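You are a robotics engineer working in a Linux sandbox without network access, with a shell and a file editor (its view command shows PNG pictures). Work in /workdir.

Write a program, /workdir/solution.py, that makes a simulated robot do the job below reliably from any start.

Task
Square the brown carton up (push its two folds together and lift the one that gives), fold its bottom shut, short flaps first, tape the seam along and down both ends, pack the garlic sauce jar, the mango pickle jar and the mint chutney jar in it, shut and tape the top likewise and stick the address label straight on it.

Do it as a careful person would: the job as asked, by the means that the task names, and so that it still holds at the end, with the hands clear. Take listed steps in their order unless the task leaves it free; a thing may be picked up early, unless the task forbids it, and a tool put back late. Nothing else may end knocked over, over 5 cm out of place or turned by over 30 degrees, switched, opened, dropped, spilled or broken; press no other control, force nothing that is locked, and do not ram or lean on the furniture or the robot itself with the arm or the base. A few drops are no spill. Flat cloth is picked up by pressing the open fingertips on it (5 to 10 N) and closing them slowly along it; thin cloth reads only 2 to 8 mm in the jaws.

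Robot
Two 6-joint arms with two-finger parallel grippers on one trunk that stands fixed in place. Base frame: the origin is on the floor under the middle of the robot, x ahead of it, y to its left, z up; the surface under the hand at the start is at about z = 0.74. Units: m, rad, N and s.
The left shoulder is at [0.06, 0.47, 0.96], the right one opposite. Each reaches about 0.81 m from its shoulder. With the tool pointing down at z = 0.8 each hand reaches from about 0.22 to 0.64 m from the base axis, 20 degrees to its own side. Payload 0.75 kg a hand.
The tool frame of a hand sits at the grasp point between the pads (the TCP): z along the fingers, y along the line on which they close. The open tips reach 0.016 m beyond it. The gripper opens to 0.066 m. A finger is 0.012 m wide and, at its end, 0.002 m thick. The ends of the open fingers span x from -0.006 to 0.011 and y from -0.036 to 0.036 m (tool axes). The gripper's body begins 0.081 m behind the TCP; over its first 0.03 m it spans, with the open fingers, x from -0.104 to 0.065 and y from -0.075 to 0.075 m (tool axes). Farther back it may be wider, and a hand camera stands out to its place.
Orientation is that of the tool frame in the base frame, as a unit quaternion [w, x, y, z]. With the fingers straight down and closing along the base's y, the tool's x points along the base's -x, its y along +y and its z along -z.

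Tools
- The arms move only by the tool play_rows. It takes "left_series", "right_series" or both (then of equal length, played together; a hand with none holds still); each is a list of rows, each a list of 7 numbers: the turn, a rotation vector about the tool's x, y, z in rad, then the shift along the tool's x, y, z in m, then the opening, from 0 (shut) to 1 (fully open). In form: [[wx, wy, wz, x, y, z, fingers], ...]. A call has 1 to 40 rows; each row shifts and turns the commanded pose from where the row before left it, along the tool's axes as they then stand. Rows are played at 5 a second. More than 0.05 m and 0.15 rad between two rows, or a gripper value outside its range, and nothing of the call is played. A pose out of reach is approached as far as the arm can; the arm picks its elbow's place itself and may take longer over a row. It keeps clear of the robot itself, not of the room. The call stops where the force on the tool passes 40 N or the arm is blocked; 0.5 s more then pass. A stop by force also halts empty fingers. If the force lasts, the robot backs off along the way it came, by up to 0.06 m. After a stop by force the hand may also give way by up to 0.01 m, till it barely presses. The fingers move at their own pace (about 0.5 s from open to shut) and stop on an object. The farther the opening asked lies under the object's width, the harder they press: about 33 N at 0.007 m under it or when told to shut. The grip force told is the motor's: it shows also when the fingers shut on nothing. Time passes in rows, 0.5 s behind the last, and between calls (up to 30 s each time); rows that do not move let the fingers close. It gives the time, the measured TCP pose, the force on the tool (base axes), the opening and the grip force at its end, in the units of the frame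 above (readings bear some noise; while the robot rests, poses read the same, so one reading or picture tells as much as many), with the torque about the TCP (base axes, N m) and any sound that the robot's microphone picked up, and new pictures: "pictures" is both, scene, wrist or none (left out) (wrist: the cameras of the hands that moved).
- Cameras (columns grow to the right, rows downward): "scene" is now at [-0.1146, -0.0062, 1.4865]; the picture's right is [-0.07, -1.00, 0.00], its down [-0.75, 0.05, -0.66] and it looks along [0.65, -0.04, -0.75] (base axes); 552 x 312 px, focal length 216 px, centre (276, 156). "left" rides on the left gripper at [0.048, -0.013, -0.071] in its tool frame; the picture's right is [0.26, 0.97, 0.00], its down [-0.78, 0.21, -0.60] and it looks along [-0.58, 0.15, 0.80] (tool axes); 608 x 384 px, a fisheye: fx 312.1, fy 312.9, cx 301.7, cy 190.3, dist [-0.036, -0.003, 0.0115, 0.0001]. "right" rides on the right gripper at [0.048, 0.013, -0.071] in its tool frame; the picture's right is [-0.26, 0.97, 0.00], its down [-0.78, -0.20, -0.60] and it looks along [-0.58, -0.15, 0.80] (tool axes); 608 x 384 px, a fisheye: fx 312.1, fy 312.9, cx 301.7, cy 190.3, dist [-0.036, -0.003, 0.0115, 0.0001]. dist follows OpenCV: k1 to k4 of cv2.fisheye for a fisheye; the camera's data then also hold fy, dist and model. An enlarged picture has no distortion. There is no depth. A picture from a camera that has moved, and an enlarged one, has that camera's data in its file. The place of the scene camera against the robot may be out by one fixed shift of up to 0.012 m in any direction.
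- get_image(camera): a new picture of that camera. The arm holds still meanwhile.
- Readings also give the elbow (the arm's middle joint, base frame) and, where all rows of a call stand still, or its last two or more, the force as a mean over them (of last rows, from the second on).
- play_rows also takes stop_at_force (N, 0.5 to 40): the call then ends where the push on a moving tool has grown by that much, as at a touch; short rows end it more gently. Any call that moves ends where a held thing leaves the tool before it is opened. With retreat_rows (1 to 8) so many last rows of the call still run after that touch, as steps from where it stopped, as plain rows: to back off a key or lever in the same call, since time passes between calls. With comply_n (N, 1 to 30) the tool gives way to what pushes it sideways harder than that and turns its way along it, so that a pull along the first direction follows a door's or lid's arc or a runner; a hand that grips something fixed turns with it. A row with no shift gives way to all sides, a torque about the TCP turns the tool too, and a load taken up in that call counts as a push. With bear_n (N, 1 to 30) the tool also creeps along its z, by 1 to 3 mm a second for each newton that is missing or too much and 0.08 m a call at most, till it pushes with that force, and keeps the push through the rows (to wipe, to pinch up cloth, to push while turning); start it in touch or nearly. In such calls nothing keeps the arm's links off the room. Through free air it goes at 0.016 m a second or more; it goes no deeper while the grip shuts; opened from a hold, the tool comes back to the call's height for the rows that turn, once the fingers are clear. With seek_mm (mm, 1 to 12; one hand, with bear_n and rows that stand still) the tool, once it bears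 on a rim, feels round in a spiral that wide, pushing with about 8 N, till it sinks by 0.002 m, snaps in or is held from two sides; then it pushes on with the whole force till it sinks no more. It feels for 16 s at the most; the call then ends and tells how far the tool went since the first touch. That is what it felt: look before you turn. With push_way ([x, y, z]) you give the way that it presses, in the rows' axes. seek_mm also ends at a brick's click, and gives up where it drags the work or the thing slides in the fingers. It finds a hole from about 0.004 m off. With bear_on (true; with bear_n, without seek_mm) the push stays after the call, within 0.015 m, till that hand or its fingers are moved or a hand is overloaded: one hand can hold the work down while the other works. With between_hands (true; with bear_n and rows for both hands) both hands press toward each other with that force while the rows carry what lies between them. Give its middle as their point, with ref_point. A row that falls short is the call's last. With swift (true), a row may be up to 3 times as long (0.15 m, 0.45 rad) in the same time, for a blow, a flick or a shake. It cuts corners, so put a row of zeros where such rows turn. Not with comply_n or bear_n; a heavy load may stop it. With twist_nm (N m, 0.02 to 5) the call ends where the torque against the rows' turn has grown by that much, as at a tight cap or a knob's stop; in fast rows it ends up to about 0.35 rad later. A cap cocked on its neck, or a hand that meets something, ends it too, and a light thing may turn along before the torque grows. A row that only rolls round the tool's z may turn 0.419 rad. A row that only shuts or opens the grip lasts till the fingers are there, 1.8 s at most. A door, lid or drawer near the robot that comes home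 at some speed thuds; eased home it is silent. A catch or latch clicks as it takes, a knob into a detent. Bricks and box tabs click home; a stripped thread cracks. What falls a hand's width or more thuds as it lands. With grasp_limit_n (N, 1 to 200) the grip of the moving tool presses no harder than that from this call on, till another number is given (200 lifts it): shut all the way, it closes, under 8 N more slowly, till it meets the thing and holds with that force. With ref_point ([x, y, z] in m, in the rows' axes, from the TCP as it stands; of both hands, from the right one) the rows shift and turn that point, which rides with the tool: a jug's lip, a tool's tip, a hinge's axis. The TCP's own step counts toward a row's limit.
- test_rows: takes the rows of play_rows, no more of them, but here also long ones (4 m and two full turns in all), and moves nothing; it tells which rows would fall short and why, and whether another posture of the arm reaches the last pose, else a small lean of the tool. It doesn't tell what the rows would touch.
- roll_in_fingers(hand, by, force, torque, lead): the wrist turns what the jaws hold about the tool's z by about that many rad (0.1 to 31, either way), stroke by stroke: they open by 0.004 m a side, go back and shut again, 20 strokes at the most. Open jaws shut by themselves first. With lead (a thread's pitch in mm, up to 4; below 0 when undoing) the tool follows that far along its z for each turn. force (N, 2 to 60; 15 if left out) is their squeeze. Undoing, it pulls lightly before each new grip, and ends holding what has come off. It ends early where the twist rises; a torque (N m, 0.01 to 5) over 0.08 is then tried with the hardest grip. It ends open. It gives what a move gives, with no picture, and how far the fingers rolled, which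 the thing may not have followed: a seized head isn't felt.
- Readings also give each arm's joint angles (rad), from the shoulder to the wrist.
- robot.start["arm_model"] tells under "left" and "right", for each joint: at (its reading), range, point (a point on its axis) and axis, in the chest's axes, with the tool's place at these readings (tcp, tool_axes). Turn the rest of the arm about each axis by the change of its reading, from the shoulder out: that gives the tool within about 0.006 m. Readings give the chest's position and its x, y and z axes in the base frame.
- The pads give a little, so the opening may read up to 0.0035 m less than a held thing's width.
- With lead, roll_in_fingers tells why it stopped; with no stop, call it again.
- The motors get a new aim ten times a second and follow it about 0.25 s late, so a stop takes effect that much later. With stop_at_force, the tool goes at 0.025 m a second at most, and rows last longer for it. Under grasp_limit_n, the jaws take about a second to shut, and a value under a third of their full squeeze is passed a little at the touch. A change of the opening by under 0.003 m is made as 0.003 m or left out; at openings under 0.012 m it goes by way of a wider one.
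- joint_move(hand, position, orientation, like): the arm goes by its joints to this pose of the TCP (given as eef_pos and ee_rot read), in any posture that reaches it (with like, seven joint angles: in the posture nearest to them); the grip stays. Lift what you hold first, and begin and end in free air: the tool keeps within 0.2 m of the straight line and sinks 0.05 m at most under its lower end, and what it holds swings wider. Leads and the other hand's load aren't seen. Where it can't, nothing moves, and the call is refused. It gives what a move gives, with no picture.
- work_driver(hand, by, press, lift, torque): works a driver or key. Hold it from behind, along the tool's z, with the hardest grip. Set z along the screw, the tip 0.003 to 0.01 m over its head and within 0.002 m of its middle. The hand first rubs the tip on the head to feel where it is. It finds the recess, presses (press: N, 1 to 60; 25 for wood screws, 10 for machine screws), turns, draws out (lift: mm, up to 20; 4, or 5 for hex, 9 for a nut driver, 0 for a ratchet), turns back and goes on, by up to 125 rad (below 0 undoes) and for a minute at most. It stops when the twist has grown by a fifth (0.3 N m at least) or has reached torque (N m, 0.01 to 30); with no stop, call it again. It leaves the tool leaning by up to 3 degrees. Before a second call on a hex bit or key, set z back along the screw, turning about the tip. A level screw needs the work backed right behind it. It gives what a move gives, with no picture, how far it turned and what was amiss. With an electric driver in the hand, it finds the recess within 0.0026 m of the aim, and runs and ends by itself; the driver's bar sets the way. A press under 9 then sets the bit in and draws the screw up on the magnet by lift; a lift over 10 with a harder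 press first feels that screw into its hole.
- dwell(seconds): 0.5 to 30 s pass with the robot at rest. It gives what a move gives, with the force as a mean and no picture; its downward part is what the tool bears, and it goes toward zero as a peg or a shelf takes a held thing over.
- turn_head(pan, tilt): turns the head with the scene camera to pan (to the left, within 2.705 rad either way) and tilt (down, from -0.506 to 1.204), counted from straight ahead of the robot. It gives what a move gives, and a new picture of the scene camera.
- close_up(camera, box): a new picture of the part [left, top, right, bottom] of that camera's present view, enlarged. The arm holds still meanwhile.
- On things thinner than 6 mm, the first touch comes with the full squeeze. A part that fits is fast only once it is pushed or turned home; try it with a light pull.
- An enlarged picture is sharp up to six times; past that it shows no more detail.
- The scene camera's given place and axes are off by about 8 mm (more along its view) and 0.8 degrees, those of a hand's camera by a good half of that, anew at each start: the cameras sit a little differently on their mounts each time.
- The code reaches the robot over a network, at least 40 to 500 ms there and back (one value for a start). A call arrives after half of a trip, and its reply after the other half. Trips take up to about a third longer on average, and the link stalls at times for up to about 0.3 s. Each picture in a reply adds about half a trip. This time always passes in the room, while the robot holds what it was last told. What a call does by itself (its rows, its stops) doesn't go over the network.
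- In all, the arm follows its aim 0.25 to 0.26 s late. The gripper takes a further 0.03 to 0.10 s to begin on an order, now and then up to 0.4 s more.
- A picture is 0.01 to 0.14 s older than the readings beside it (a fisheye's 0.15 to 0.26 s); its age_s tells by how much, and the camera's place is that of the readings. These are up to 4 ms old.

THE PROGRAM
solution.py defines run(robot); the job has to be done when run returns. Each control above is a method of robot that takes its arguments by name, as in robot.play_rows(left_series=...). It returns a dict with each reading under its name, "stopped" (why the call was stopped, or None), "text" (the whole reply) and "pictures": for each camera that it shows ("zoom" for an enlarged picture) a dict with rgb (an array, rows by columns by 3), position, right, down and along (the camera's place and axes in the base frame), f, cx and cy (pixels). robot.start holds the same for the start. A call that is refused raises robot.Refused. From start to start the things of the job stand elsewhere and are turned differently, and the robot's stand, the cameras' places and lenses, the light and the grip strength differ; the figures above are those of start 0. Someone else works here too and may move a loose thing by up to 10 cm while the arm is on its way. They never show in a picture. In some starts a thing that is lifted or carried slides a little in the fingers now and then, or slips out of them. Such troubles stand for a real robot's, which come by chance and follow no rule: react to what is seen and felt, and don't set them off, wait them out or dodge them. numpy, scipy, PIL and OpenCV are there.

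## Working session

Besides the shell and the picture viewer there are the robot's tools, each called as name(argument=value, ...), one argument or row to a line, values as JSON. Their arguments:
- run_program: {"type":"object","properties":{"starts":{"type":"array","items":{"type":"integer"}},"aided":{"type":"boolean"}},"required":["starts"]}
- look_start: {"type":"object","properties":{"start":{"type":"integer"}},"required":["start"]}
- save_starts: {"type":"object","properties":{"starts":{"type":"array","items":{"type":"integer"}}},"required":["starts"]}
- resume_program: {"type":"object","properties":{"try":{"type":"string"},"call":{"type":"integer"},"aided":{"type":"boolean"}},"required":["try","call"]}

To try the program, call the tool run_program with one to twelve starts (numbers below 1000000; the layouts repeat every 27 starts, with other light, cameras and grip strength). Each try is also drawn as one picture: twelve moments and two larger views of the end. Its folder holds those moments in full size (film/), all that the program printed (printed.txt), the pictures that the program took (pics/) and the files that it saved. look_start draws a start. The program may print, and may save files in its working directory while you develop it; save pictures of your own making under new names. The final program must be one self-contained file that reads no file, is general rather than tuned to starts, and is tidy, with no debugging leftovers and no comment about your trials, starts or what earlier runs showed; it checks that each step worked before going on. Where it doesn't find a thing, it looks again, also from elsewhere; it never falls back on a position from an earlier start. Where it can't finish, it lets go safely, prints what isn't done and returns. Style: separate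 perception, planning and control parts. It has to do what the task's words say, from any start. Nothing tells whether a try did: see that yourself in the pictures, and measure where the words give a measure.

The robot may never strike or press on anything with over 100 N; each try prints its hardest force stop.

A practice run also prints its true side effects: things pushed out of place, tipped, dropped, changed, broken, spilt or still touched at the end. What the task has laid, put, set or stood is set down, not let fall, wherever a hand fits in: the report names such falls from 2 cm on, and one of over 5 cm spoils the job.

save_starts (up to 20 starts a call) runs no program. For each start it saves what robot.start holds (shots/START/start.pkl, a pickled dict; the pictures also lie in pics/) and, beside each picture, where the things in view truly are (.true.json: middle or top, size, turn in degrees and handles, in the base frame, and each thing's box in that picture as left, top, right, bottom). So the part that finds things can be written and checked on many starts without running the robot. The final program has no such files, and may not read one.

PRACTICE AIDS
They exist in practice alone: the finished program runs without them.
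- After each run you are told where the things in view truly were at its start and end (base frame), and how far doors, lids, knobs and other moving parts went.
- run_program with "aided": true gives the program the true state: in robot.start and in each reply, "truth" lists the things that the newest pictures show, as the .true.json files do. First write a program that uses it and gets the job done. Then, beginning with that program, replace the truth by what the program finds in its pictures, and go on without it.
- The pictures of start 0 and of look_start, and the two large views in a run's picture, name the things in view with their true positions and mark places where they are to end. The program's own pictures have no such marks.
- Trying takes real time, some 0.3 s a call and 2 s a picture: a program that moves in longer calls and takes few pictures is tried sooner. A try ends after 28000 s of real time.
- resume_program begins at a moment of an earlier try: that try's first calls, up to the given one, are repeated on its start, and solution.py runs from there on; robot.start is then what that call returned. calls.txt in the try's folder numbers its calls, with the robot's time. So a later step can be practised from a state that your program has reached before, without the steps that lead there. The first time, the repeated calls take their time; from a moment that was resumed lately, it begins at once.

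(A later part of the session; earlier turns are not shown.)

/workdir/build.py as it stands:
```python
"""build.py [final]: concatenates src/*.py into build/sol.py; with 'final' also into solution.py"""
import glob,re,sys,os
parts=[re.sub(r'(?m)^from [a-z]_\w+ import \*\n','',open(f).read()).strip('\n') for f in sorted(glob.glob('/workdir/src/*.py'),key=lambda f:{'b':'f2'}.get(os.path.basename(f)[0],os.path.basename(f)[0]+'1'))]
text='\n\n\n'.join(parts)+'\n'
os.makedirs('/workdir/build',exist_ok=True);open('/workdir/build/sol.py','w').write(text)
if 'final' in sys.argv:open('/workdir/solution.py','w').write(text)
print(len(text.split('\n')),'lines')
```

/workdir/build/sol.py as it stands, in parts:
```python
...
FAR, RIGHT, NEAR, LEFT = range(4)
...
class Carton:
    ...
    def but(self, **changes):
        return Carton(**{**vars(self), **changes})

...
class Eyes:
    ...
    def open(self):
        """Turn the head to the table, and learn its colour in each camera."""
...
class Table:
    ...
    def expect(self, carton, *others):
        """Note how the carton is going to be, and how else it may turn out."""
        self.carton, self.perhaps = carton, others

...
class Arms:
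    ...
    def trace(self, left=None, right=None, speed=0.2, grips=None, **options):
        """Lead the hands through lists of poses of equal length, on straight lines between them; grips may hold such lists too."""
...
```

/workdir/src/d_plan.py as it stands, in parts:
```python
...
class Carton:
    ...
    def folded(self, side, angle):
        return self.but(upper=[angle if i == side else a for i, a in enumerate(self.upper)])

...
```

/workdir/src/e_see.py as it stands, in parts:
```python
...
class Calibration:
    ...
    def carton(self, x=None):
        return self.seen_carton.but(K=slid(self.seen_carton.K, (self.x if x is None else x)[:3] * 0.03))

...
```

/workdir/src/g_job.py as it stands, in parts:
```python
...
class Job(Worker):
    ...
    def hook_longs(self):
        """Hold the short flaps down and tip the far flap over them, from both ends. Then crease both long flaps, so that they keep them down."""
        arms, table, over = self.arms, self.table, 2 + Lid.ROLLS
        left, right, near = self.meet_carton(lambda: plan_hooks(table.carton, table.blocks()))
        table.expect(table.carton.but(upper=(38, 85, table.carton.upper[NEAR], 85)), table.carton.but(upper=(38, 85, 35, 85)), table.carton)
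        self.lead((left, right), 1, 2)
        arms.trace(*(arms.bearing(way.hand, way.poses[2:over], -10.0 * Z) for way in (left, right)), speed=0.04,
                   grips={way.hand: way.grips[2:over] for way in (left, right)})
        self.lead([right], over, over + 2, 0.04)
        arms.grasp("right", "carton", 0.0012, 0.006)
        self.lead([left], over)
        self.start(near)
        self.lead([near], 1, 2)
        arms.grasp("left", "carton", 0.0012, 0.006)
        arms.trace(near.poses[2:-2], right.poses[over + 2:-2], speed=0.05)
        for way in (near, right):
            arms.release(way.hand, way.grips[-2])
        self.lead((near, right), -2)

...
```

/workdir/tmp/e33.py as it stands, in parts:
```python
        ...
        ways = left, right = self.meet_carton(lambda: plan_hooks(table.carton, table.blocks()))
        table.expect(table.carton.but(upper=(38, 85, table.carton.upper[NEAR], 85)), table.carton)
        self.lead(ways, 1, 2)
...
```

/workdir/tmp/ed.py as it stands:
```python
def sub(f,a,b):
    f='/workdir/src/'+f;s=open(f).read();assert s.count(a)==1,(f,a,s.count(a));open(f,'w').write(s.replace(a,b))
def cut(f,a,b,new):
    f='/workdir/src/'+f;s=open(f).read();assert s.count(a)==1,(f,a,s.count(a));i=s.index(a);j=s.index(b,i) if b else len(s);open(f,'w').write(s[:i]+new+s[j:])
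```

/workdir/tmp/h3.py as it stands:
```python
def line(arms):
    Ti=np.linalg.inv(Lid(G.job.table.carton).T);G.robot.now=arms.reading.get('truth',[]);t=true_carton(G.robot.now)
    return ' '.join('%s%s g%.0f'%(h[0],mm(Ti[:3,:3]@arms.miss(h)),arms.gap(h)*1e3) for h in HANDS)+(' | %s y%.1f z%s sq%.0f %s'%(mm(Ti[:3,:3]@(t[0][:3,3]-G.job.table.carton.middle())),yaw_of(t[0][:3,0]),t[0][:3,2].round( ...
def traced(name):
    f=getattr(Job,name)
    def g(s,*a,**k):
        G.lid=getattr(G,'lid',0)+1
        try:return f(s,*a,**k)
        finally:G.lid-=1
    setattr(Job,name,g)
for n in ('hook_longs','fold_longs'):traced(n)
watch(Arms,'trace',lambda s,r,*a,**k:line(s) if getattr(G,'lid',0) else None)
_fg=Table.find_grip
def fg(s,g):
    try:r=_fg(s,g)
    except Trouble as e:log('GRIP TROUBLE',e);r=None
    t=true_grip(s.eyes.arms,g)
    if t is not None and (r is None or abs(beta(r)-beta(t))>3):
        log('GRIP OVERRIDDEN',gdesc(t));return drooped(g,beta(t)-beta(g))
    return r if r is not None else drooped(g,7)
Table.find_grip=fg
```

```bash
cd /workdir; awk '/== taping the bottom/,0' runs/089_start257/log.txt | grep -v "> start\| trace " | cut -c1-215 | awk '!/ roll /{print} / roll /{n++; if(/rips 0/||/x1\./)print}'
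```

```text
 156   290 == taping the bottom
 156   290 > bring TAPING
 156   290   place [(385 -135 861) y-43.0 sq90 stands up[42, 84, 40, 88] lo[0, 0, 0, 0] 0.6333] 
 156   290   > carry (385 -135 861) y-43.0 sq90 stands up[42, 84, 40, 88] lo[0, 0, 0, 0]
 161   302     grasp right carton gap 0.0024 miss (2 0 1) 
 167   311     find_carton (383 -134 861) y-42.7 sq91 stands up[39, 86, 38, 88] lo[0, 0, 0, 0] | TRUE (382 -133 860) y-43.3 z[-0. -0. -1.] sq90 bb38 fb38 lb85 rb85 
 167   311 > take_gun
 169   319   find_gun right (484 -481 769) y-3.8 moved 1.3 | TRUE (482 -482 769) y-5.0 tilt0 
 172   322   find_gun right (485 -481 769) y-3.8 moved 1.1 | TRUE (482 -482 769) y-5.0 tilt0 
 174   325   grasp right tape gun gap 0.0218 miss (1 -1 1) 
 175   327 > lay_strip
 178   334   find_grip (-45 -22 -5) beta 51.1 roller-in-hand (123 22 142) | TRUE (-44 -13 -9) beta 50.9 roller-in-hand (123 39 139) 
 183   347     settle left FAILED miss (1 -0 -6) 
 191   359   roll (121 -43) x1 rips 0 felt (4 -0 0) gap 0.0220 TRUE roller (121 -10 -43) axis [-0.05 -1.    0.07] carton (380 -130 863) y-42.9 
 192   360   roll (121 -34) x1 rips 0 felt (4 -0 0) gap 0.0220 TRUE roller (121 -9 -34) axis [-0.04 -1.    0.06] carton (380 -130 863) y-43.0 
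 194   362   roll (121 -16) x1 rips 0 felt (4 -0 0) gap 0.0220 TRUE roller (120 -8 -15) axis [-0.06 -1.    0.07] carton (380 -130 863) y-42.9 
 195   364   roll (121 -7) x1 rips 0 felt (4 -0 0) gap 0.0220 TRUE roller (122 -7 -8) axis [-0.07 -1.    0.07] carton (380 -130 863) y-42.9 
 200   372   roll (100 14) x1 rips 0 felt (4 -0 0) gap 0.0218 TRUE roller (94 -8 14) axis [-0.08 -1.    0.03] carton (380 -129 861) y-42.9 
 202   374   roll (100 14) x1.4 rips 0 felt (4 -0 -3) gap 0.0218 TRUE roller (91 -8 14) axis [-0.1  -0.99  0.03] carton (380 -129 861) y-42.8 
 224   417   roll (-130 -10) x1 rips 0 felt (7 -0 7) gap 0.0218 TRUE roller (-131 -9 -16) axis [-0.08 -1.   -0.05] carton (380 -130 861) y-42.9 
 225   418   roll (-130 -26) x1 rips 0 felt (7 -0 7) gap 0.0218 TRUE roller (-131 -9 -30) axis [-0.07 -1.   -0.05] carton (380 -130 861) y-42.9 
 227   420   roll (-121 -37) x1 rips 0 felt (7 -0 7) gap 0.0220 TRUE roller (-123 -10 -41) axis [-0.07 -1.   -0.05] carton (380 -130 861) y-42.9 
 228   421   roll (-121 -47) x1 rips 0 felt (7 -0 7) gap 0.0220 TRUE roller (-122 -10 -51) axis [-0.06 -1.   -0.05] carton (380 -130 861) y-43.0 
 229   422   roll (-121 -37) x1.3 rips 0 felt (7 -0 7) gap 0.0222 TRUE roller (-122 -11 -47) axis [-0.06 -1.   -0.05] carton (380 -130 861) y-43.0 
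 230   423   roll (-121 -27) x1.3 rips 0 felt (7 -0 7) gap 0.0224 TRUE roller (-123 -12 -40) axis [-0.05 -1.   -0.03] carton (380 -130 861) y-43.0 
 231   424   roll (-130 -26) x1.3 rips 0 felt (7 -0 7) gap 0.0224 TRUE roller (-135 -8 -36) axis [-0.06 -1.   -0.05] carton (380 -130 861) y-43.0 
 232   425   roll (-130 -10) x1.3 rips 0 felt (7 -0 7) gap 0.0224 TRUE roller (-135 -10 -24) axis [-0.05 -1.   -0.03] carton (380 -130 861) y-43.0 
 233   426   roll (-121 -9) x1.3 rips 1 felt (7 -0 7) gap 0.0224 TRUE roller (-122 -10 -19) axis [-0.06 -1.   -0.03] carton (380 -130 861) y-43.0 
 234   427   roll (-130 -10) x1.3 rips 0 felt (7 -0 7) gap 0.0224 TRUE roller (-135 -9 -21) axis [-0.06 -1.   -0.05] carton (380 -130 861) y-43.0 
 235   428   roll (-130 -26) x1.3 rips 0 felt (7 -0 7) gap 0.0224 TRUE roller (-136 -8 -36) axis [-0.06 -1.   -0.05] carton (380 -130 861) y-43.0 
 236   429   roll (-121 -27) x1.3 rips 1 felt (7 -0 7) gap 0.0224 TRUE roller (-122 -11 -38) axis [-0.06 -1.   -0.04] carton (380 -130 861) y-43.0 
 237   430   roll (-121 -37) x1.3 rips 0 felt (7 -0 7) gap 0.0224 TRUE roller (-123 -10 -44) axis [-0.05 -1.   -0.03] carton (380 -130 861) y-43.0 
 238   431   roll (-121 -47) x1.3 rips 0 felt (7 -0 7) gap 0.0224 TRUE roller (-123 -10 -53) axis [-0.06 -1.   -0.04] carton (380 -130 861) y-43.0 
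 239   434   heard snap
 241   441 lay_strip (3, 4) 
 241   441 > lay_gun (485 -481 769)
 248   453   find_gun right (493 -488 769) y-11.7 moved 6.5 | TRUE (487 -489 769) y-13.0 tilt0 
 250   460 find_carton (382 -130 861) y-42.5 sq91 stands up[84, 86, 80, 88] lo[0, 0, 0, 0] | TRUE (380 -130 860) y-43.0 z[-0. -0. -1.] sq90 bb90 fb90 lb90 rb90 
 251   460 find_tape [1 1 1 1 1 1 1 1 1 1 1] [1 1 1] 
 251   460 == turning the carton over
 261   490 find_carton (436 -135 814) y-60.5 sq91 lies up[90, 90, 90, 90] lo[0, 0, 0, 0] | TRUE (435 -134 813) y-60.9 z[-0.87 -0.49 -0.  ] sq90 bt1 fb90 
 261   490 > bring PACKING
 261   490   place [(410 -180 792) y-75.0 sq91 lies up[90, 90, 90, 90] lo[0, 0, 0, 0] 1] 
 261   490   > carry (410 -180 792) y-75.0 sq91 lies up[90, 90, 90, 90] lo[0, 0, 0, 0]
 266   500     grasp right carton gap 0.0024 miss (-1 -0 0) 
 272   512     find_carton (406 -175 792) y-75.5 sq90 stands up[0, 1, 1, 0] lo[90, 90, 90, 90] | TRUE (403 -174 792) y-75.6 z[-0.    0.01  1.  ] sq90 bt1 rb90 
 272   512 == packing the jars
 272   512 > bring PACKING
 272   512 > take_jar left garlic sauce jar 20
 276   520     settle left FAILED miss (-1 1 -3) 
 277   520   find_jar garlic sauce jar left (379 196 749) moved 3.8 | TRUE (375 195 782) y65.0 tilt0 
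 279   523   find_jar garlic sauce jar left (380 195 749) moved 1.6 | TRUE (375 195 782) y65.0 tilt0 
 281   526   find_jar garlic sauce jar left (382 194 749) moved 1.8 | TRUE (375 195 782) y65.0 tilt0 
 284   529   find_jar garlic sauce jar left (379 197 749) moved 4.0 | TRUE (375 195 782) y65.0 tilt0 
 286   532   grasp left garlic sauce jar gap 0.0394 miss (1 1 0) 
 287   534 > stand_jar left (313 0 740) 20
 293   541   jar_stands True (313 0 740) | TRUE (310 -1 773) y109.0 tilt0 
 295   547 > take_jar right garlic sauce jar 16
 299   556   find_jar garlic sauce jar right (312 -3 740) moved 3.2 | TRUE (310 -1 773) y109.0 tilt0 
 305   559   find_jar garlic sauce jar right (373 -6 740) moved 61.4 | TRUE (364 -6 773) y110.0 tilt0 
 309   570   find_jar garlic sauce jar right (366 -8 740) moved 7.4 | TRUE (364 -6 773) y110.0 tilt0 
 314   576   settle right FAILED miss (2 2 3) 
 315   576   find_jar garlic sauce jar right (365 -7 740) moved 1.1 | TRUE (364 -6 773) y110.0 tilt0 
 317   579   grasp right garlic sauce jar gap 0.0392 miss (2 3 3) 
 330   601 jar_stands True (373 -183 744) | TRUE (375 -180 777) y-25.0 tilt0 
 333   610 find_carton (406 -175 792) y-75.6 sq90 stands up[0, 1, 1, 0] lo[90, 90, 90, 90] | TRUE (403 -174 792) y-75.5 z[-0.    0.01  1.  ] sq90 bt1 rb90 
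 333   610 > bring PACKING
 333   610 > take_jar left mango pickle jar 20
 337   615   find_jar mango pickle jar left (413 268 749) moved 3.4 | TRUE (409 267 782) y65.0 tilt0 
 343   621   find_jar mango pickle jar left (411 269 749) moved 2.3 | TRUE (409 267 782) y65.0 tilt0 
 345   624   grasp left mango pickle jar gap 0.0394 miss (-1 1 -1) 
 346   626 > stand_jar left (313 0 740) 20
 352   634   settle left FAILED miss (1 -3 5) 
 356   639   jar_stands True (313 0 740) | TRUE (318 -6 773) y35.0 tilt0 
 358   644 > take_jar right mango pickle jar 20
 363   654   find_jar mango pickle jar right (319 -8 740) moved 9.8 | TRUE (318 -6 773) y35.0 tilt0 
 366   657   find_jar mango pickle jar right (320 -8 740) moved 0.9 | TRUE (318 -6 773) y35.0 tilt0 
 368   660   grasp right mango pickle jar gap 0.0396 miss (-0 1 2) 
 373   671   settle right FAILED miss (-2 1 -4) 
 384   683 jar_stands True (450 -215 747) | TRUE (455 -213 780) y56.0 tilt0 
 387   688 find_carton (406 -175 792) y-75.6 sq90 stands up[0, 1, 1, 0] lo[90, 90, 90, 90] | TRUE (403 -174 792) y-75.6 z[-0.    0.01  1.  ] sq90 bt1 rb90 
 387   688 > bring PACKING
 387   688 > take_jar left mint chutney jar 20
 390   692   find_jar mint chutney jar left (446 341 749) moved 3.6 | TRUE (443 340 782) y65.0 tilt0 
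 392   694   find_jar mint chutney jar left (449 341 749) moved 2.8 | TRUE (443 340 782) y65.0 tilt0 
 398   701   find_jar mint chutney jar left (447 342 749) moved 2.5 | TRUE (443 340 782) y65.0 tilt0 
 400   704   grasp left mint chutney jar gap 0.0396 miss (-1 1 0) 
 401   705 > stand_jar left (313 0 740) 20
 411   718   jar_stands True (313 0 740) | TRUE (312 -1 773) y65.0 tilt0 
 413   723 > take_jar right mint chutney jar 20
 416   731   find_jar mint chutney jar right (314 -2 740) moved 2.6 | TRUE (312 -1 773) y65.0 tilt0 
 421   738   settle right FAILED miss (0 -0 -4) 
 422   738   find_jar mint chutney jar right (314 -2 740) moved 0.5 | TRUE (312 -1 773) y65.0 tilt0 
 424   740   grasp right mint chutney jar gap 0.0416 miss (1 1 0) 
 437   758 jar_stands True (425 -118 747) | TRUE (425 -113 780) y132.0 tilt0 
 440   763 find_carton (406 -175 792) y-75.6 sq90 stands up[0, 1, 1, 0] lo[90, 90, 90, 90] | TRUE (403 -174 792) y-75.5 z[-0.    0.01  1.  ] sq90 bt1 rb90 
 440   763 == folding the top shut
 440   763 > bring FOLDING
 440   763   place [(375 -60 792) y-92.0 sq90 stands up[0, 1, 1, 0] lo[90, 90, 90, 90] 0.4891] 
 440   763   > carry (375 -60 792) y-92.0 sq90 stands up[0, 1, 1, 0] lo[90, 90, 90, 90]
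 444   772     grasp right carton gap 0.0024 miss (1 2 -3) 
 450   780     find_carton (375 -63 792) y-94.1 sq90 stands up[-7, 0, 0, 1] lo[90, 90, 90, 90] | TRUE (372 -63 791) y-94.1 z[-0.01  0.    1.  ] sq90 bt1 
 450   780 > fold_shorts
 457   799 find_carton (375 -64 792) y-94.0 sq90 stands up[-6, 48, 0, 46] lo[90, 90, 90, 90] | TRUE (372 -63 792) y-94.1 z[0. 0. 1.] sq90 bt1 rb90 rt46 
 457   799 > bring FOLDING
 457   799 > hook_longs
 462   813   follow l e(1 -1 -2) F[ 1 -3  6] g66 r e(-0 -3 -1) F[3 1 6] g66| TRUE (372 -63 792) y-94.1  sq90 bb90 bt1 lb90 lt46 rb90 rt46 
 463   820   follow l e(2 1 -3) F[-2 -2 -9] g58 r e(-1 -1 -3) F[10  6 -8] g58| TRUE (380 -56 792) y-103.6  sq90 bb90 bt27 ft28 lb90 lt84 rb90 rt84 
 464   821   follow l e(-0 2 -2) F[-1 -2 -8] g58 r e(2 -1 -2) F[-1  2 -9] g58| TRUE (380 -56 792) y-103.6  sq90 bb90 bt27 ft28 lb90 lt84 rb90 rt84 
 466   828 find_carton (383 -57 792) y-103.8 sq90 stands up[29, 82, 27, 86] lo[90, 90, 90, 90] | TRUE (380 -56 792) y-103.7 z[-0.   -0.02  1.  ] sq90 bt27 ft28 rt84 
 466   828 > fold_longs
 472   840   follow l e(7 -5 3) F[-14  10   6] g0 r e(1 6 3) F[17  6 -1] g0| TRUE (381 -57 792) y-103.3  sq90 bb90 bt48 fb90 ft46 lt86 rb90 rt86 
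 473   842   follow l e(2 4 7) F[ 1 -2  8] g0 r e(-2 4 7) F[ 4  2 10] g0| TRUE (380 -57 792) y-103.3  sq90 bb90 bt90 fb90 ft90 lb90 lt90 rt90 
 474   844   follow l e(1 2 -5) F[ 8 -9 -7] g0 r e(2 0 -2) F[-2  2 -9] g0| TRUE (380 -57 792) y-103.3  sq90 bb90 bt42 fb90 ft43 lb90 lt86 rt86 
 476   849 find_carton (383 -58 792) y-103.3 sq90 stands up[43, 82, 46, 90] lo[90, 90, 90, 90] | TRUE (381 -57 792) y-103.5 z[-0.   -0.02  1.  ] sq90 bt42 ft43 rt86 
 476   849 == taping the top
 476   849 > bring TAPING
 476   849   place [(385 -135 792) y-43.0 sq90 stands up[43, 82, 46, 90] lo[90, 90, 90, 90] 0.6063] 
 476   849   > carry (385 -135 792) y-43.0 sq90 stands up[43, 82, 46, 90] lo[90, 90, 90, 90]
 481   863     grasp left carton gap 0.0024 miss (-2 1 -1) 
 487   874     find_carton (384 -130 792) y-43.1 sq91 stands up[46, 86, 41, 90] lo[90, 90, 90, 90] | TRUE (383 -129 791) y-43.7 z[0. 0. 1.] sq90 bb90 bt42 ft43 lt86 rt86 
 487   874 > take_gun
 492   886   find_gun right (490 -488 769) y-11.7 moved 2.4 | TRUE (487 -489 769) y-13.0 tilt0 
 497   891   find_gun right (490 -488 769) y-11.8 moved 0.4 | TRUE (487 -489 769) y-13.0 tilt0 
 499   894   grasp right tape gun gap 0.0218 miss (-2 -1 -2) 
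 500   896 > lay_strip
 503   902   find_grip (-45 -24 -6) beta 50.0 roller-in-hand (126 22 138) | TRUE (-44 -14 -10) beta 49.5 roller-in-hand (128 38 135) 
 512   924   heard rip, snap, rip
 514   926   roll (121 -43) x1 rips 0 felt (3 0 0) gap 0.0226 TRUE roller (122 -9 -48) axis [-0.02 -1.    0.05] carton (383 -129 792) y-43.6 
 515   927   heard snap, rip
 517   929   roll (121 -16) x1 rips 0 felt (3 0 0) gap 0.0226 TRUE roller (120 -8 -21) axis [-0.03 -1.    0.05] carton (383 -129 792) y-43.6 
 519   931   roll (121 2) x1 rips 0 felt (3 0 0) gap 0.0226 TRUE roller (121 -10 -5) axis [-0.02 -1.    0.05] carton (383 -129 792) y-43.6 
 544   982   roll (-130 -10) x1 rips 0 felt (6 -0 6) gap 0.0218 TRUE roller (-132 -11 -19) axis [-0.07 -1.   -0.03] carton (383 -129 792) y-43.6 
 545   982   roll (-130 -26) x1 rips 0 felt (6 -0 6) gap 0.0218 TRUE roller (-133 -11 -36) axis [-0.08 -1.   -0.03] carton (383 -129 792) y-43.6 
 546   984   roll (-121 -27) x1 rips 0 felt (6 -0 6) gap 0.0220 TRUE roller (-122 -14 -40) axis [-0.07 -1.   -0.02] carton (383 -129 792) y-43.6 
 548   986   heard snap, rip
 549   988   heard snap
 551   995 lay_strip (5, 3) 
 551   995 > lay_gun (485 -481 769)
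 558  1008   find_gun right (495 -486 769) y-12.5 moved 8.8 | TRUE (490 -487 769) y-13.0 tilt0 
 560  1014 find_carton (385 -130 792) y-43.1 sq91 stands up[83, 85, 80, 90] lo[90, 90, 90, 90] | TRUE (383 -129 791) y-43.7 z[0. 0. 1.] sq90 bb90 bt90 ft90 lt90 rt90 
 561  1014 find_tape [1 1 1 1 1 1 1 1 1 1 1] [1 1 1] 
 561  1014 == sticking the label on
 561  1014 > peel_label
 566  1023   find_label left (574 133 815) y-3.5 moved 0.2 | TRUE (572 134 815) y-94.0 tilt0 
 572  1030   find_label left (574 133 815) y-3.6 moved 0.1 | TRUE (572 134 815) y-94.0 tilt0 
 574  1032   grasp left label gap 0.0000 miss (-0 -0 4) 
 602  1078 confirm_label (407 -105 845) y-43.1 | TRUE (411 -107 845) y-133.0 tilt0 
 602  1078 PRINT The carton is packed, taped and labelled.
```

```bash
cd /workdir; sed -n '/# ---- jars/,$p' src/g_job.py
```

```text
    # ---- jars

    def take_jar(self, hand, name, slant):
        arms, table = self.arms, self.table

        def plan():
            return best_way(plan_jar(hand, table.jars[name], slant, table.all_blocks(but=table.jars), table.jar_posts(but=[name])), "the " + name)

        way = self.approach(plan, lambda hand: table.find_jar(name, hand), lambda way: shifted(way.poses[1], 0.035 * Z))
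        arms.move(**{hand: way.poses[1]}, speed=0.06)
        arms.grasp(hand, name, 0.034, 0.045, held_balls(jar_grip(slant), JAR_BALLS))
        self.jar_slant = slant
        arms.move(**{hand: way.poses[0]}, speed=0.1)

    def set_jar(self, way, foot):
        """Set the jar down on this spot and leave it. Gives whether it is seen to stand there."""
        arms, hand, name = self.arms, way.hand, self.arms.arm[way.hand].holds
        self.go(**{hand: way.path[0]})
        arms.trace(**{hand: way.poses[1:-1] + [shifted(way.poses[-1], 0.05 * Z)]}, speed=0.12)
        arms.settle(hand)
        arms.move(**{hand: shifted(way.poses[-1], -0.002 * Z)}, speed=0.04)
        arms.release(hand, way.grips[0])
        self.table.note_jar(name, foot)
        arms.move(**{hand: shifted(way.poses[-1], 0.035 * Z)}, speed=0.08)
        stands = self.table.jar_stands(foot, hand)
        arms.trace(**{hand: way.poses[-2::-1]}, speed=0.12)
        return stands

    def stand_jar(self, hand, foot, slant):
        table = self.table
        self.set_jar(best_way(plan_jar(hand, foot, slant, table.all_blocks(but=table.jars), table.jar_posts()), "stand a jar down"), foot)

    def pack(self):
        """Put the jars in with the right hand. Those that are too far for it, the left hand stands nearer first."""
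        table = self.table
        while table.jars:
            self.bring(PACKING)
            name = min(table.jars, key=lambda n: np.linalg.norm(table.jars[n] - SHOULDER["right"]))
            slant = plan_packing(table.carton, table.blocks(), len(table.packed))[0].note[0]
            others = table.all_blocks(but=table.jars)
            if merit_of(lambda: plan_jar("right", table.jars[name], slant, others, table.jar_posts(but=[name]))[:1]) < 0.35:
                relay = plan_relay(table.spots(), slant, table.all_blocks(but=[name, "board"]))
                self.take_jar("left", name, 20)
                self.stand_jar("left", relay, 20)
                self.home()
            self.take_jar("right", name, slant)
            way, = self.meet_carton(lambda: plan_packing(table.carton, table.blocks(), len(table.packed), slant))
            if not self.set_jar(way, way.note[1]):
                raise Trouble(f"the {name} is in the carton, but is not seen to stand")
            self.home()
            table.find_carton()

    # ---- taping

    def find_gun(self, hand):
        """Find the gun again. If someone has moved it, the place that it belongs in has moved with it."""
        old, moved = self.table.gun, self.table.find_gun(hand)
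        if moved > 0.02:
            self.gun_place = pose(self.gun_place[:3, 3] + self.table.gun[:3, 3] - old[:3, 3], self.table.gun[:3, :3] @ old[:3, :3].T @ self.gun_place[:3, :3])
        return moved

    def take_gun(self):
        arms, table = self.arms, self.table
        way = self.approach(lambda: plan_gun(table.gun, GUN_GRIP, table.all_blocks(but=["tape gun"])), self.find_gun, lambda way: way.poses[1])
        arms.move(right=way.poses[2], speed=0.05)
        arms.grasp("right", "tape gun", 0.019, 0.025, held_balls(GUN_GRIP, GUN_BALLS))
        felt = np.linalg.inv(table.gun) @ arms.pose("right")
        self.gun_grip = pose([felt[0, 3], GUN_GRIP[1, 3], felt[2, 3]], GUN_GRIP[:3, :3])
        arms.arm["right"].burden = (GUN_WEIGHT, apply(np.linalg.inv(self.gun_grip), [0.02, 0, 0]))
        arms.trace(right=way.poses[1::-1], speed=0.1)

    def lay_gun(self, place):
        arms, table = self.arms, self.table
        way = plan_gun(place, self.gun_grip, table.all_blocks())
        self.go(right=way.path[0])
        arms.move(right=way.poses[1], speed=0.1)
        arms.move(right=way.poses[2], speed=0.04)
        arms.arm["right"].burden = None
        arms.move(right=way.poses[2])
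        arms.release("right", way.grips[0])
        table.gun = place
        arms.trace(right=way.poses[1::-1], speed=0.1)
        table.find_gun("right")

    def move_gun_aside(self):
        """Make room by laying the gun farther off for the time being. False if it is there already."""
        place = plan_gun_aside(self.gun_place, self.table.blocks(but=["tape gun"]))
        if self.table.gun[1, 3] < place[1, 3] + 0.025:
            return False
        self.take_gun()
        self.lay_gun(place)
        self.home()
        self.table.find_carton()
        return True

    def hold_lid(self, way):
        self.start(way)
        self.press("left", way.poses[1], 20.0)

    def leave_lid(self, way):
        self.arms.trace(left=way.poses[::-1], speed=0.06)
        self.home("left")

    def show_gun(self):
        """Hold the gun over the carton and see how it lies in the hand, since it droops when it is lifted. Gives the grip."""
        table = self.table
        self.meet_carton(lambda: plan_stroke(table.carton, self.gun_grip, table.blocks()), exact=False)
        return table.find_grip(self.gun_grip)

    def lay_strip(self):
        """Lay one strip from the right wall over the seam to the left wall. Gives how many lengths were heard to stick on each wall."""
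        arms, table = self.arms, self.table
        grip = self.show_gun()
        _, holder, steadier = plan_taping(table.carton, grip, table.blocks())
        lid = Lid(table.carton)
        roller = Roller(arms, lid, grip)
        roller.lead(lid.COME[:1], 0.15)
        table.expect(table.carton.but(upper=SHUT), table.carton)
        self.hold_lid(holder)
        roller.lead(lid.COME[1:], 0.08)
        arms.settle("right", 0.01 * lid.T[:3, 0])
        right = roller.lay_wall(lid.UP)
        roller.lead(lid.ROUND)
        roller.lay_top(lid.TOP[:lid.TACKS])
        self.leave_lid(holder)
        roller.lay_top(lid.TOP[lid.TACKS:])
        self.hold_lid(steadier)
        roller.lead(lid.OVER)
        arms.settle("right", 0.008 * Z)
        left = roller.lay_wall(lid.DOWN)
        roller.lead(lid.LEAVE, 0.08)
        self.leave_lid(steadier)
        return right, left

    def tape(self, last=False):
        """Tape the seam and down both ends. Where the strip has not stuck, another is laid over it."""
        table, walls = self.table, (0, 0)
        for needed in (3, 2, 2):
            self.bring(TAPING)
            self.take_gun()
            walls = np.maximum(walls, self.lay_strip())
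            self.lay_gun(self.gun_place if last else table.gun)
            self.home()
            table.find_carton()
            top, left = table.find_tape()
            if top.all() and min(walls[0], max(walls[1], left.sum())) >= needed:
                break
        else:
            raise Trouble("the tape has not stuck all along")
        table.expect(table.carton.but(upper=SHUT))
        if last and not alike(table.gun, self.gun_place, 2.5):
            self.take_gun()
            self.lay_gun(self.gun_place)
            self.home()

    # ---- label

    def peel_label(self):
        arms, table = self.arms, self.table
        way = self.approach(lambda: plan_peel(table.label, table.all_blocks(but=["label"])), table.find_label, lambda way: way.poses[1])
        arms.move(left=way.poses[2], speed=0.04)
        arms.grasp("left", "label", 0.0, 0.002, np.array([[0, 0, z, 0.035] for z in (0.03, 0.07)]))
        for T in way.poses[3:]:
            arms.move(left=T, speed=0.03)
        self.label_flip = way.note[1]
        if table.label_at(table.label, 0.01, 0) is not None:
            arms.release("left", way.grips[0])
            raise Trouble("the label has not come off")

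    def stick_label(self):
        """Lay the label on one long flap with the left hand, and press it on with the right."""
        arms, table = self.arms, self.table
        if arms.arm["left"].holds != "label":
            self.peel_label()
        presses = []

        def plan():
            lay, *presses[:] = plan_label(table.carton, self.label_flip, table.blocks())
            return [lay]

        lay, = self.meet_carton(plan)
        press = presses[0]
        arms.move(left=lay.poses[1])
        arms.settle("left")
        arms.arm["left"].hold(None)
        arms.trace(left=lay.poses[2:5], speed=0.04)
        self.start(press)
        self.press("right", press.poses[1], 8.0)
        arms.trace(right=press.poses[2:4], speed=0.05)
        self.press("right", press.poses[4], 8.0)
        arms.follow(left=[lay.poses[5]] * 3, grips={"left": lay.grips[5]})
        arms.move(left=lay.poses[6], speed=0.03)
        arms.move(left=lay.poses[7], speed=0.08)
        self.home("left")
        arms.trace(right=press.poses[5:7], speed=0.05)
        self.press("right", press.poses[7], 8.0)
        arms.move(right=press.poses[8], speed=0.06)
        self.home()
        table.confirm_label(lay.note)


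def run(robot):
    Job(robot).run()
```

```bash
cd /workdir; python3 - <<'E'
s=open('tmp/h3.py').read();open('tmp/h4.py','w').write(s[:s.index('_fg=Table')])
E
echo '{"hook":"/workdir/tmp/h4.py","troubles":5,"limit":1500}' > cfg.json; (python3 dry.py 2 | tail -3) & python3 dry.py 21 | tail -3; wait; rm -rf tmp/src_093; cp -r src tmp/src_093
```

```text
[523] Trouble in folding the bottom shut: the flaps do not stay down
[523] Not done: folding the bottom shut, taping the bottom, turning the carton over, packing the jars, folding the t
steps 0:5 1:73 2:1436 cpu 56 11:13:15
[523] Trouble in folding the bottom shut: the flaps do not stay down
[523] Not done: folding the bottom shut, taping the bottom, turning the carton over, packing the jars, folding the t
steps 0:5 1:72 2:1443 cpu 58 11:13:17
```

```bash
cd /workdir; cat dry.py
```

```text
"""Kinematic dry run with believed perception: python3 dry.py LAYOUT.."""
import sys,os,json,pickle,time
import wrap
from wrap import *
class Fake:
    class Refused(Exception):pass
    def __init__(s,n):
        s.start=pickle.load(open(f'/workdir/shots/{n}/start.pkl','rb'));s.t=0
        s.th={t['name']:t for c in('left','right','scene') for t in json.load(open(f'/workdir/shots/{n}/pics/000_{c}.true.json'))['things']}
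        for k in range(102,113):
            if k%27==n and os.path.exists(f'/workdir/runs/081_start{k}/cal.pkl'):s.th={**pickle.load(open(f'/workdir/runs/081_start{k}/cal.pkl','rb'))['truth'],**s.th}
        import glob
        for d in sorted(glob.glob('/workdir/runs/0[89][569]*_start*')+glob.glob('/workdir/runs/09*_start*')):
            if int(d.split('start')[1])%27==n and os.path.exists(d+'/replies.pkl'):
                with open(d+'/replies.pkl','rb') as f:
                    for _ in range(8):
                        r=pickle.load(f)[3]
                        if not isinstance(r,str):s.th={**{t['name']:t for t in r.get('truth',[])},**s.th}
                break
        s.th.setdefault('carton leaflet',dict(name='carton leaflet',centre=[0.8,-0.1,0],yaw=-90))
        if 'red tape gun' not in s.th:print('no gun');s.th['red tape gun']=dict(name='red tape gun',centre=[0.477,-0.486,0],yaw=10)
        s.q={h:np.array(s.start[h+'_joint angles'])[[0,1,3,4,5,6]] for h in HANDS};s.g={h:1 for h in HANDS}
        s.T={h:forward(h,s.q[h]) for h in HANDS};s.m=dict(s.q)
    def reply(s,**k):
        r=dict(time_s=round(s.t,1),stopped=None,text='heard: rip',pictures={})
        for h in HANDS:
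            T=forward(h,s.m[h]);x,y,z,w=Rotation.from_matrix(T[:3,:3]).as_quat()
            r.update({h+'_eef_pos':list(T[:3,3]),h+'_ee_rot':[w,x,y,z],h+'_finger_gap':max(s.g[h]*JAW,G.width.get(h,0)),h+'_joint angles':list(np.insert(s.m[h],2,0))})
        r.update(k);return r
    def play_rows(s,left_series=None,right_series=None,**k):
        for h,rows in zip(HANDS,(left_series,right_series)):
            for r in rows or []:
                assert len(rows)<=40 and np.linalg.norm(r[:3])<=0.15 and np.linalg.norm(r[3:6])<=0.05 and 0<=r[6]<=1,r
                s.T[h]=s.T[h]@pose(r[3:6],rot_exp(r[:3]));q=inverse(h,s.T[h],s.q[h])
                if not within_limits(q,0):log('LIMIT',h,q);continue
                if np.abs(q-s.q[h]).max()>0.7:log('JUMP',h,s.q[h],q)
                s.q[h]=q;s.g[h]=r[6];sag,band=joint_lag(h,q);s.m[h]=np.clip(s.m[h],q+sag-band,q+sag+band)
                if r[6]>0.1:G.width[h]=0
        s.t+=0.2*len(left_series or right_series)+0.9
        return s.reply()
    def joint_move(s,hand,position,orientation,like=None):
        w,x,y,z=orientation;s.T[hand]=pose(position,Rotation.from_quat([x,y,z,w]).as_matrix());s.q[hand]=inverse(hand,s.T[hand],np.array(like)[[0,1,3,4,5,6]]);s.t+=0.9;return s.reply()
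    def dwell(s,seconds):s.t+=seconds;return s.reply()
G.width={};G.save=False
def look_round(s):
    s.home();th=G.robot.r.th;t=s.table;P=lambda n,z,dy=0:pose([*th[n]['centre'][:2],z],rot(Z,th[n]['yaw']+dy))
    t.edge=pickle.load(open('/workdir/tmp/edges.pkl','rb'))[G.n][0] if os.path.exists('/workdir/tmp/edges.pkl') else 0.25
    t.gun=s.gun_place=P('red tape gun',GUN_HEIGHT);t.label=P('address label',TABLE+LABEL_HEIGHT,90);t.board=P('preserves board',TABLE)
    t.leaflet=P('carton leaflet',TABLE,90);t.leaflet=t.leaflet@pose([-0.088,0,0],np.eye(3))
    t.jars={n:np.array(th[n]['centre'])-0.033*Z for n in LIDS}
    K=true_carton(list(th.values()))[0];t.carton=lying_flat(K[:3,3],yaw_of(K[:3,0]));log(desc(t.carton),t.edge,short(t.leaflet),yaw_of(t.leaflet[:3,0]),yaw_of(t.label[:3,0]))
    s.eyes.look=lambda *a:None
    class Cal:mount=lambda s,h:None
    s.eyes.calibration=Cal()
Job.look_round=look_round
Table.find_grip=lambda s,g:drooped(g,8)
Table.find_tape=lambda s:(np.ones(11,bool),np.ones(3,bool))
def roll(s,key,times=1,feel=True):
    (T,),(push,)=s.lid.stroke(s.grip,[key]);s.arms.trace(right=s.arms.bearing('right',[T],push*times,s.spot),speed=0.04);return 1
Roller.roll=roll
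def find_carton(s,*a):s.perhaps=();log('carton',desc(s.carton))
Table.find_carton=find_carton;Table.carton_is_still=lambda s:True
Table.find_jar=Table.find_gun=Table.find_label=lambda *a:0.0
Table.label_at=lambda *a:None;Table.jar_stands=lambda *a:True;Table.confirm_label=lambda *a:None
_g=Arms.grasp
def grasp(s,hand,name,least,most,*a,**k):G.width[hand]=(least+most)/2;return _g(s,hand,name,least,most,*a,**k)
Arms.grasp=grasp
Job.lift_fold=lambda s,tube:(20,0.048)
if __name__=='__main__':
    for n in map(int,sys.argv[1:]):
        os.makedirs(f'/workdir/tmp/dry{n}',exist_ok=True);os.chdir(f'/workdir/tmp/dry{n}');G.out=open('log.txt','w');G.n=n;G.step=0;G.order=-1;G.depth=0;print('layout',n);run(Fake(n),{'until':99})
```

```bash
cd /workdir/tmp; cat > e1.py <<'E'
from ed import *
sub('g_job.py',"""table.carton.upper[NEAR], 85)), table.carton.but(upper=(38, 85, 35, 85)), table.carton)""","""table.carton.upper[NEAR], 85)), table.carton)""")
sub('g_job.py',"""        arms.trace(near.poses[2:-2], right""","""        table.expect(table.carton.folded(NEAR, 35), table.carton)
        arms.trace(near.poses[2:-2], right""")
E
python3 e1.py; cd ..; python3 build.py; (python3 dry.py 2 | tail -3) & python3 dry.py 21 | tail -3; wait; rm -rf tmp/src_093; cp -r src tmp/src_093; grep -c "LIMIT\|JUMP" tmp/dry2/log.txt tmp/dry21/log.txt
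```

```text
2737 lines
layout 21
11:13:34 [329] The carton is packed, taped and labelled.
steps 0:5 1:72 2:166 3:322 4:361 5:532 6:619 7:781 8:833 cpu 26 11:14:00
layout 2
11:13:34 [327] The carton is packed, taped and labelled.
steps 0:5 1:73 2:166 3:320 4:362 5:532 6:627 7:786 8:837 cpu 27 11:14:01
tmp/dry2/log.txt:0
tmp/dry21/log.txt:0
```

run_program(
  starts=[290,291,293,294,295,272,276,278,285,286,288,271],
  aided=true,
)

```text
start 290: the program ran to its end; ended at 1503 s after 741 calls; force stops 0; side effects: none; picture: runs/093_start290/film.png
truly, at the start (base frame, m): garlic sauce jar middle [0.422, 0.145, 0.782], turned 77.0 degrees; brown carton inside top [0.476, -0.066, 0.813], turned -127.0 degrees; mango pickle jar middle [0.44, 0.223, 0.782], turned 77.0 degrees; mint chutney jar middle [0.457, 0.301, 0.782], turned 77.0 degrees; address label middle [0.601, 0.229, 0.815], turned -62.0 degrees; brown carton back bottom flap middle [0.359, -0.153, 0.751], turned to 0.0 degrees (shut 90.0, open 0.0); brown carton front bottom flap middle [0.442, -0.041, 0.742], turned to 0.0 degrees (shut 90.0, open 0.0); brown carton left bottom flap middle [0.466, -0.015, 0.748], turned to 0.0 degrees (shut 90.0, open 0.0); brown carton back wall middle [0.428, -0.205, 0.751], turned to 178.0 degrees (shut 90.0, open 0.0); brown carton left wall middle [0.532, -0.064, 0.748], turned to 2.0 degrees (shut 90.0, open 0.0); preserves board middle [0.44, 0.223, 0.744], turned 77.0 degrees; brown carton back top flap middle [0.497, -0.256, 0.751], turned to 0.0 degrees (shut 90.0, open 0.0); brown carton front top flap middle [0.581, -0.144, 0.742], turned to 0.0 degrees (shut 90.0, open 0.0); brown carton left top flap middle [0.598, -0.114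, 0.748], turned to 0.0 degrees (shut 90.0, open 0.0)
truly, at the end (base frame, m): brown carton middle [0.428, -0.08, 0.792], turned -44.0 degrees; mint chutney jar middle [0.366, -0.07, 0.78], turned 133.0 degrees; address label middle [0.601, 0.229, 0.815], turned -62.0 degrees; preserves board middle [0.439, 0.223, 0.744], turned 78.0 degrees; label feeder middle [0.63, 0.245, 0.777], turned -62.0 degrees; brown carton front top flap middle [0.403, -0.106, 0.843], turned to 90.3 degrees (shut 90.0, open 0.0); brown carton left top flap middle [0.327, -0.083, 0.839], turned to 90.0 degrees (shut 90.0, open 0.0); brown carton left wall middle [0.301, -0.059, 0.792], turned to 89.7 degrees (shut 90.0, open 0.0); red napkin middle [0.628, 0.477, 0.755], its own corners [[0.659, 0.51, 0.741], [0.709, 0.46, 0.741], [0.672, 0.399, 0.741], [0.536, 0.552, 0.741]], 32% lying open; brown carton right top flap middle [0.43, -0.182, 0.839], turned to 90.0 degrees (shut 90.0, open 0.0); brown carton back top flap middle [0.354, -0.159, 0.843], turned to 90.0 degrees (shut 90.0, open 0.0); brown carton back wall middle [0.329, -0.185, 0.792], turned to 90.3 degrees (shut 90.0, open 0.0); brown carton right wall middle [0.456, -0.206, 0.792], turned to 89.7 degrees (shut 90.0, open 0.0); red tape gun middle [0.465, -0.445, 0.769], turned -16.0 degrees; carton leaflet middle [0.774, -0.128, 0.873], turned -100.0 degrees
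truly, parts that move: brown carton back bottom flap turns from 90 (shut) to 0 (open) degrees: 0 at the start, -0.5 to 90.4 on the way, 90 at the end; brown carton front bottom flap turns from 90 (shut) to 0 (open) degrees: 0 at the start, 0 to 90.3 on the way, 90 at the end; brown carton left bottom flap turns from 90 (shut) to 0 (open) degrees: 0 at the start, 0 to 90 on the way, 89.7 at the end; brown carton back wall turns from 90 (shut) to 0 (open) degrees: 178 at the start, 45 to 178 on the way, 90.3 at the end; brown carton left wall turns from 90 (shut) to 0 (open) degrees: 2 at the start, 2 to 135 on the way, 89.7 at the end; brown carton back top flap turns from 90 (shut) to 0 (open) degrees: 0 at the start, -1.4 to 90.3 on the way, 90 at the end; brown carton front top flap turns from 90 (shut) to 0 (open) degrees: 0 at the start, -0.4 to 90.3 on the way, 90.3 at the end; brown carton left top flap turns from 90 (shut) to 0 (open) degrees: 0 at the start, 0 to 90 on the way, 90 at the end
11:15:34 [530] Trouble in taping the top: the gun's roller does not run as it should
[579] Trouble in taping the top: the gun's roller does not run as it should
[630] Trouble in taping the top: the gun's roller does not run as it should
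[734] Trouble in sticking the label on: the left hand has missed the label
steps 0:150 1:253 2:389 3:580 4:636 5:881 6:998 7:1472 cpu 59 12:02:11

start 291: the program ran to its end; ended at 1483 s after 680 calls; force stops 0; side effects: none; picture: runs/093_start291/film.png
truly, at the start (base frame, m): brown carton middle [0.412, -0.126, 0.742], turned -65.0 degrees; garlic sauce jar middle [0.378, 0.329, 0.782], turned -88.0 degrees; brown carton inside top [0.372, -0.144, 0.813], turned -65.0 degrees; mango pickle jar middle [0.381, 0.25, 0.782], turned -88.0 degrees; mint chutney jar middle [0.383, 0.17, 0.782], turned -88.0 degrees; address label middle [0.529, 0.181, 0.815], turned -104.0 degrees; preserves board middle [0.381, 0.25, 0.744], turned -88.0 degrees; label feeder middle [0.561, 0.173, 0.777], turned -104.0 degrees; brown carton left bottom flap middle [0.322, -0.128, 0.748], turned to 0.0 degrees (shut 90.0, open 0.0); brown carton left wall middle [0.397, -0.094, 0.748], turned to 2.0 degrees (shut 90.0, open 0.0); brown carton front bottom flap middle [0.334, -0.162, 0.742], turned to 0.0 degrees (shut 90.0, open 0.0); red napkin middle [0.578, 0.426, 0.755], its own corners [[0.609, 0.46, 0.741], [0.659, 0.41, 0.741], [0.622, 0.348, 0.741], [0.486, 0.502, 0.741]], 32% lying open; brown carton left top flap middle [0.472, -0.059, 0.748], turned to 0.0 degrees (shut 90.0, open 0.0); brown carton front top flap middle [0.49, -0.089, 0.742], turned to 0.0 degrees (shut 90.0, open 0.0); brown carton back bottom flap middle [0.393, -0.289, 0.751], turned to 0.0 degrees (shut 90.0, open 0.0); brown carton back wall middle [0.471, -0.252, 0.751], turned to 178.0 degrees (shut 90.0, open 0.0)
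truly, at the end (base frame, m): brown carton middle [0.435, -0.083, 0.792], turned -43.0 degrees; garlic sauce jar middle [0.373, -0.07, 0.78], turned -136.0 degrees; address label middle [0.41, -0.109, 0.845], turned -133.0 degrees; brown carton back top flap middle [0.361, -0.162, 0.843], turned to 89.8 degrees (shut 90.0, open 0.0); red tape gun middle [0.43, -0.472, 0.769], turned 5.0 degrees; brown carton back wall middle [0.337, -0.187, 0.792], turned to 90.3 degrees (shut 90.0, open 0.0); brown carton right top flap middle [0.438, -0.184, 0.839], turned to 89.8 degrees (shut 90.0, open 0.0); preserves board middle [0.381, 0.249, 0.744], turned -88.0 degrees; brown carton right wall middle [0.464, -0.209, 0.792], turned to 89.7 degrees (shut 90.0, open 0.0); brown carton left top flap middle [0.334, -0.086, 0.839], turned to 89.8 degrees (shut 90.0, open 0.0); brown carton front top flap middle [0.411, -0.109, 0.843], turned to 90.1 degrees (shut 90.0, open 0.0)
truly, parts that move: brown carton left bottom flap turns from 90 (shut) to 0 (open) degrees: 0 at the start, 0 to 90 on the way, 89.7 at the end; brown carton left wall turns from 90 (shut) to 0 (open) degrees: 2 at the start, 2 to 135 on the way, 89.7 at the end; brown carton front bottom flap turns from 90 (shut) to 0 (open) degrees: 0 at the start, 0 to 90.3 on the way, 90 at the end; brown carton left top flap turns from 90 (shut) to 0 (open) degrees: 0 at the start, 0 to 90 on the way, 89.8 at the end; brown carton front top flap turns from 90 (shut) to 0 (open) degrees: 0 at the start, -0.4 to 90.2 on the way, 90.1 at the end; brown carton back bottom flap turns from 90 (shut) to 0 (open) degrees: 0 at the start, -1.2 to 90.3 on the way, 90 at the end; brown carton back wall turns from 90 (shut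) to 0 (open) degrees: 178 at the start, 45 to 178 on the way, 90.3 at the end; brown carton back top flap turns from 90 (shut) to 0 (open) degrees: 0 at the start, -2.1 to 90.3 on the way, 89.8 at the end
11:16:11 [218] Trouble in taping the bottom: the gun's roller does not run as it should
[348] Trouble in packing the jars: a thing does not stay where it is seen
[680] The carton is packed, taped and labelled.
steps 0:176 1:251 2:374 3:709 4:765 5:1051 6:1189 7:1399 8:1482 cpu 51 12:00:50

start 293: the program ran to its end; ended at 1447 s after 651 calls; force stops 0; side effects: none; picture: runs/093_start293/film.png
truly, at the start (base frame, m): brown carton middle [0.402, -0.087, 0.742], turned -63.0 degrees; garlic sauce jar middle [0.391, 0.136, 0.782], turned 107.0 degrees; brown carton inside top [0.362, -0.107, 0.813], turned -63.0 degrees; mango pickle jar middle [0.367, 0.212, 0.782], turned 107.0 degrees; mint chutney jar middle [0.344, 0.289, 0.782], turned 107.0 degrees; address label middle [0.519, 0.273, 0.815], turned -103.0 degrees; brown carton left wall middle [0.386, -0.056, 0.748], turned to 2.0 degrees (shut 90.0, open 0.0); brown carton left bottom flap middle [0.312, -0.093, 0.748], turned to 0.0 degrees (shut 90.0, open 0.0); brown carton left top flap middle [0.46, -0.019, 0.748], turned to 0.0 degrees (shut 90.0, open 0.0); brown carton front bottom flap middle [0.324, -0.126, 0.742], turned to 0.0 degrees (shut 90.0, open 0.0); brown carton front top flap middle [0.479, -0.048, 0.742], turned to 0.0 degrees (shut 90.0, open 0.0); preserves board middle [0.367, 0.212, 0.744], turned 107.0 degrees; brown carton back wall middle [0.464, -0.212, 0.751], turned to 178.0 degrees (shut 90.0, open 0.0); brown carton back bottom flap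 middle [0.387, -0.251, 0.751], turned to 0.0 degrees (shut 90.0, open 0.0); brown carton back top flap middle [0.541, -0.174, 0.751], turned to 0.0 degrees (shut 90.0, open 0.0); label feeder middle [0.551, 0.265, 0.777], turned -103.0 degrees
truly, at the end (base frame, m): brown carton middle [0.436, -0.081, 0.792], turned -44.0 degrees; mint chutney jar middle [0.372, -0.072, 0.78], turned -136.0 degrees; address label middle [0.414, -0.106, 0.845], turned -133.0 degrees; brown carton back top flap middle [0.361, -0.159, 0.843], turned to 89.8 degrees (shut 90.0, open 0.0); red tape gun middle [0.431, -0.387, 0.769], turned -15.0 degrees; brown carton back wall middle [0.336, -0.184, 0.792], turned to 89.9 degrees (shut 90.0, open 0.0); brown carton right top flap middle [0.437, -0.182, 0.839], turned to 89.8 degrees (shut 90.0, open 0.0); brown carton right wall middle [0.463, -0.207, 0.792], turned to 90.1 degrees (shut 90.0, open 0.0); preserves board middle [0.368, 0.212, 0.744], turned 107.0 degrees; brown carton left top flap middle [0.334, -0.084, 0.839], turned to 89.8 degrees (shut 90.0, open 0.0); brown carton front top flap middle [0.411, -0.107, 0.843], turned to 90.2 degrees (shut 90.0, open 0.0)
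truly, parts that move: brown carton left wall turns from 90 (shut) to 0 (open) degrees: 2 at the start, 2 to 135 on the way, 90.1 at the end; brown carton left bottom flap turns from 90 (shut) to 0 (open) degrees: 0 at the start, 0 to 90 on the way, 89.7 at the end; brown carton left top flap turns from 90 (shut) to 0 (open) degrees: 0 at the start, 0 to 90 on the way, 89.8 at the end; brown carton front bottom flap turns from 90 (shut) to 0 (open) degrees: 0 at the start, 0 to 90.3 on the way, 90 at the end; brown carton front top flap turns from 90 (shut) to 0 (open) degrees: 0 at the start, -0.6 to 90.3 on the way, 90.2 at the end; brown carton back wall turns from 90 (shut) to 0 (open) degrees: 178 at the start, 45 to 178 on the way, 89.9 at the end; brown carton back bottom flap turns from 90 (shut) to 0 (open) degrees: 0 at the start, -0.9 to 90.3 on the way, 90 at the end; brown carton back top flap turns from 90 (shut) to 0 (open) degrees: 0 at the start, -2.8 to 90.3 on the way, 89.8 at the end
11:15:35 [236] Trouble in taping the bottom: the gun's roller does not run as it should
[651] The carton is packed, taped and labelled.
steps 0:171 1:307 2:430 3:732 4:789 5:1056 6:1180 7:1373 8:1446 cpu 58 11:59:47

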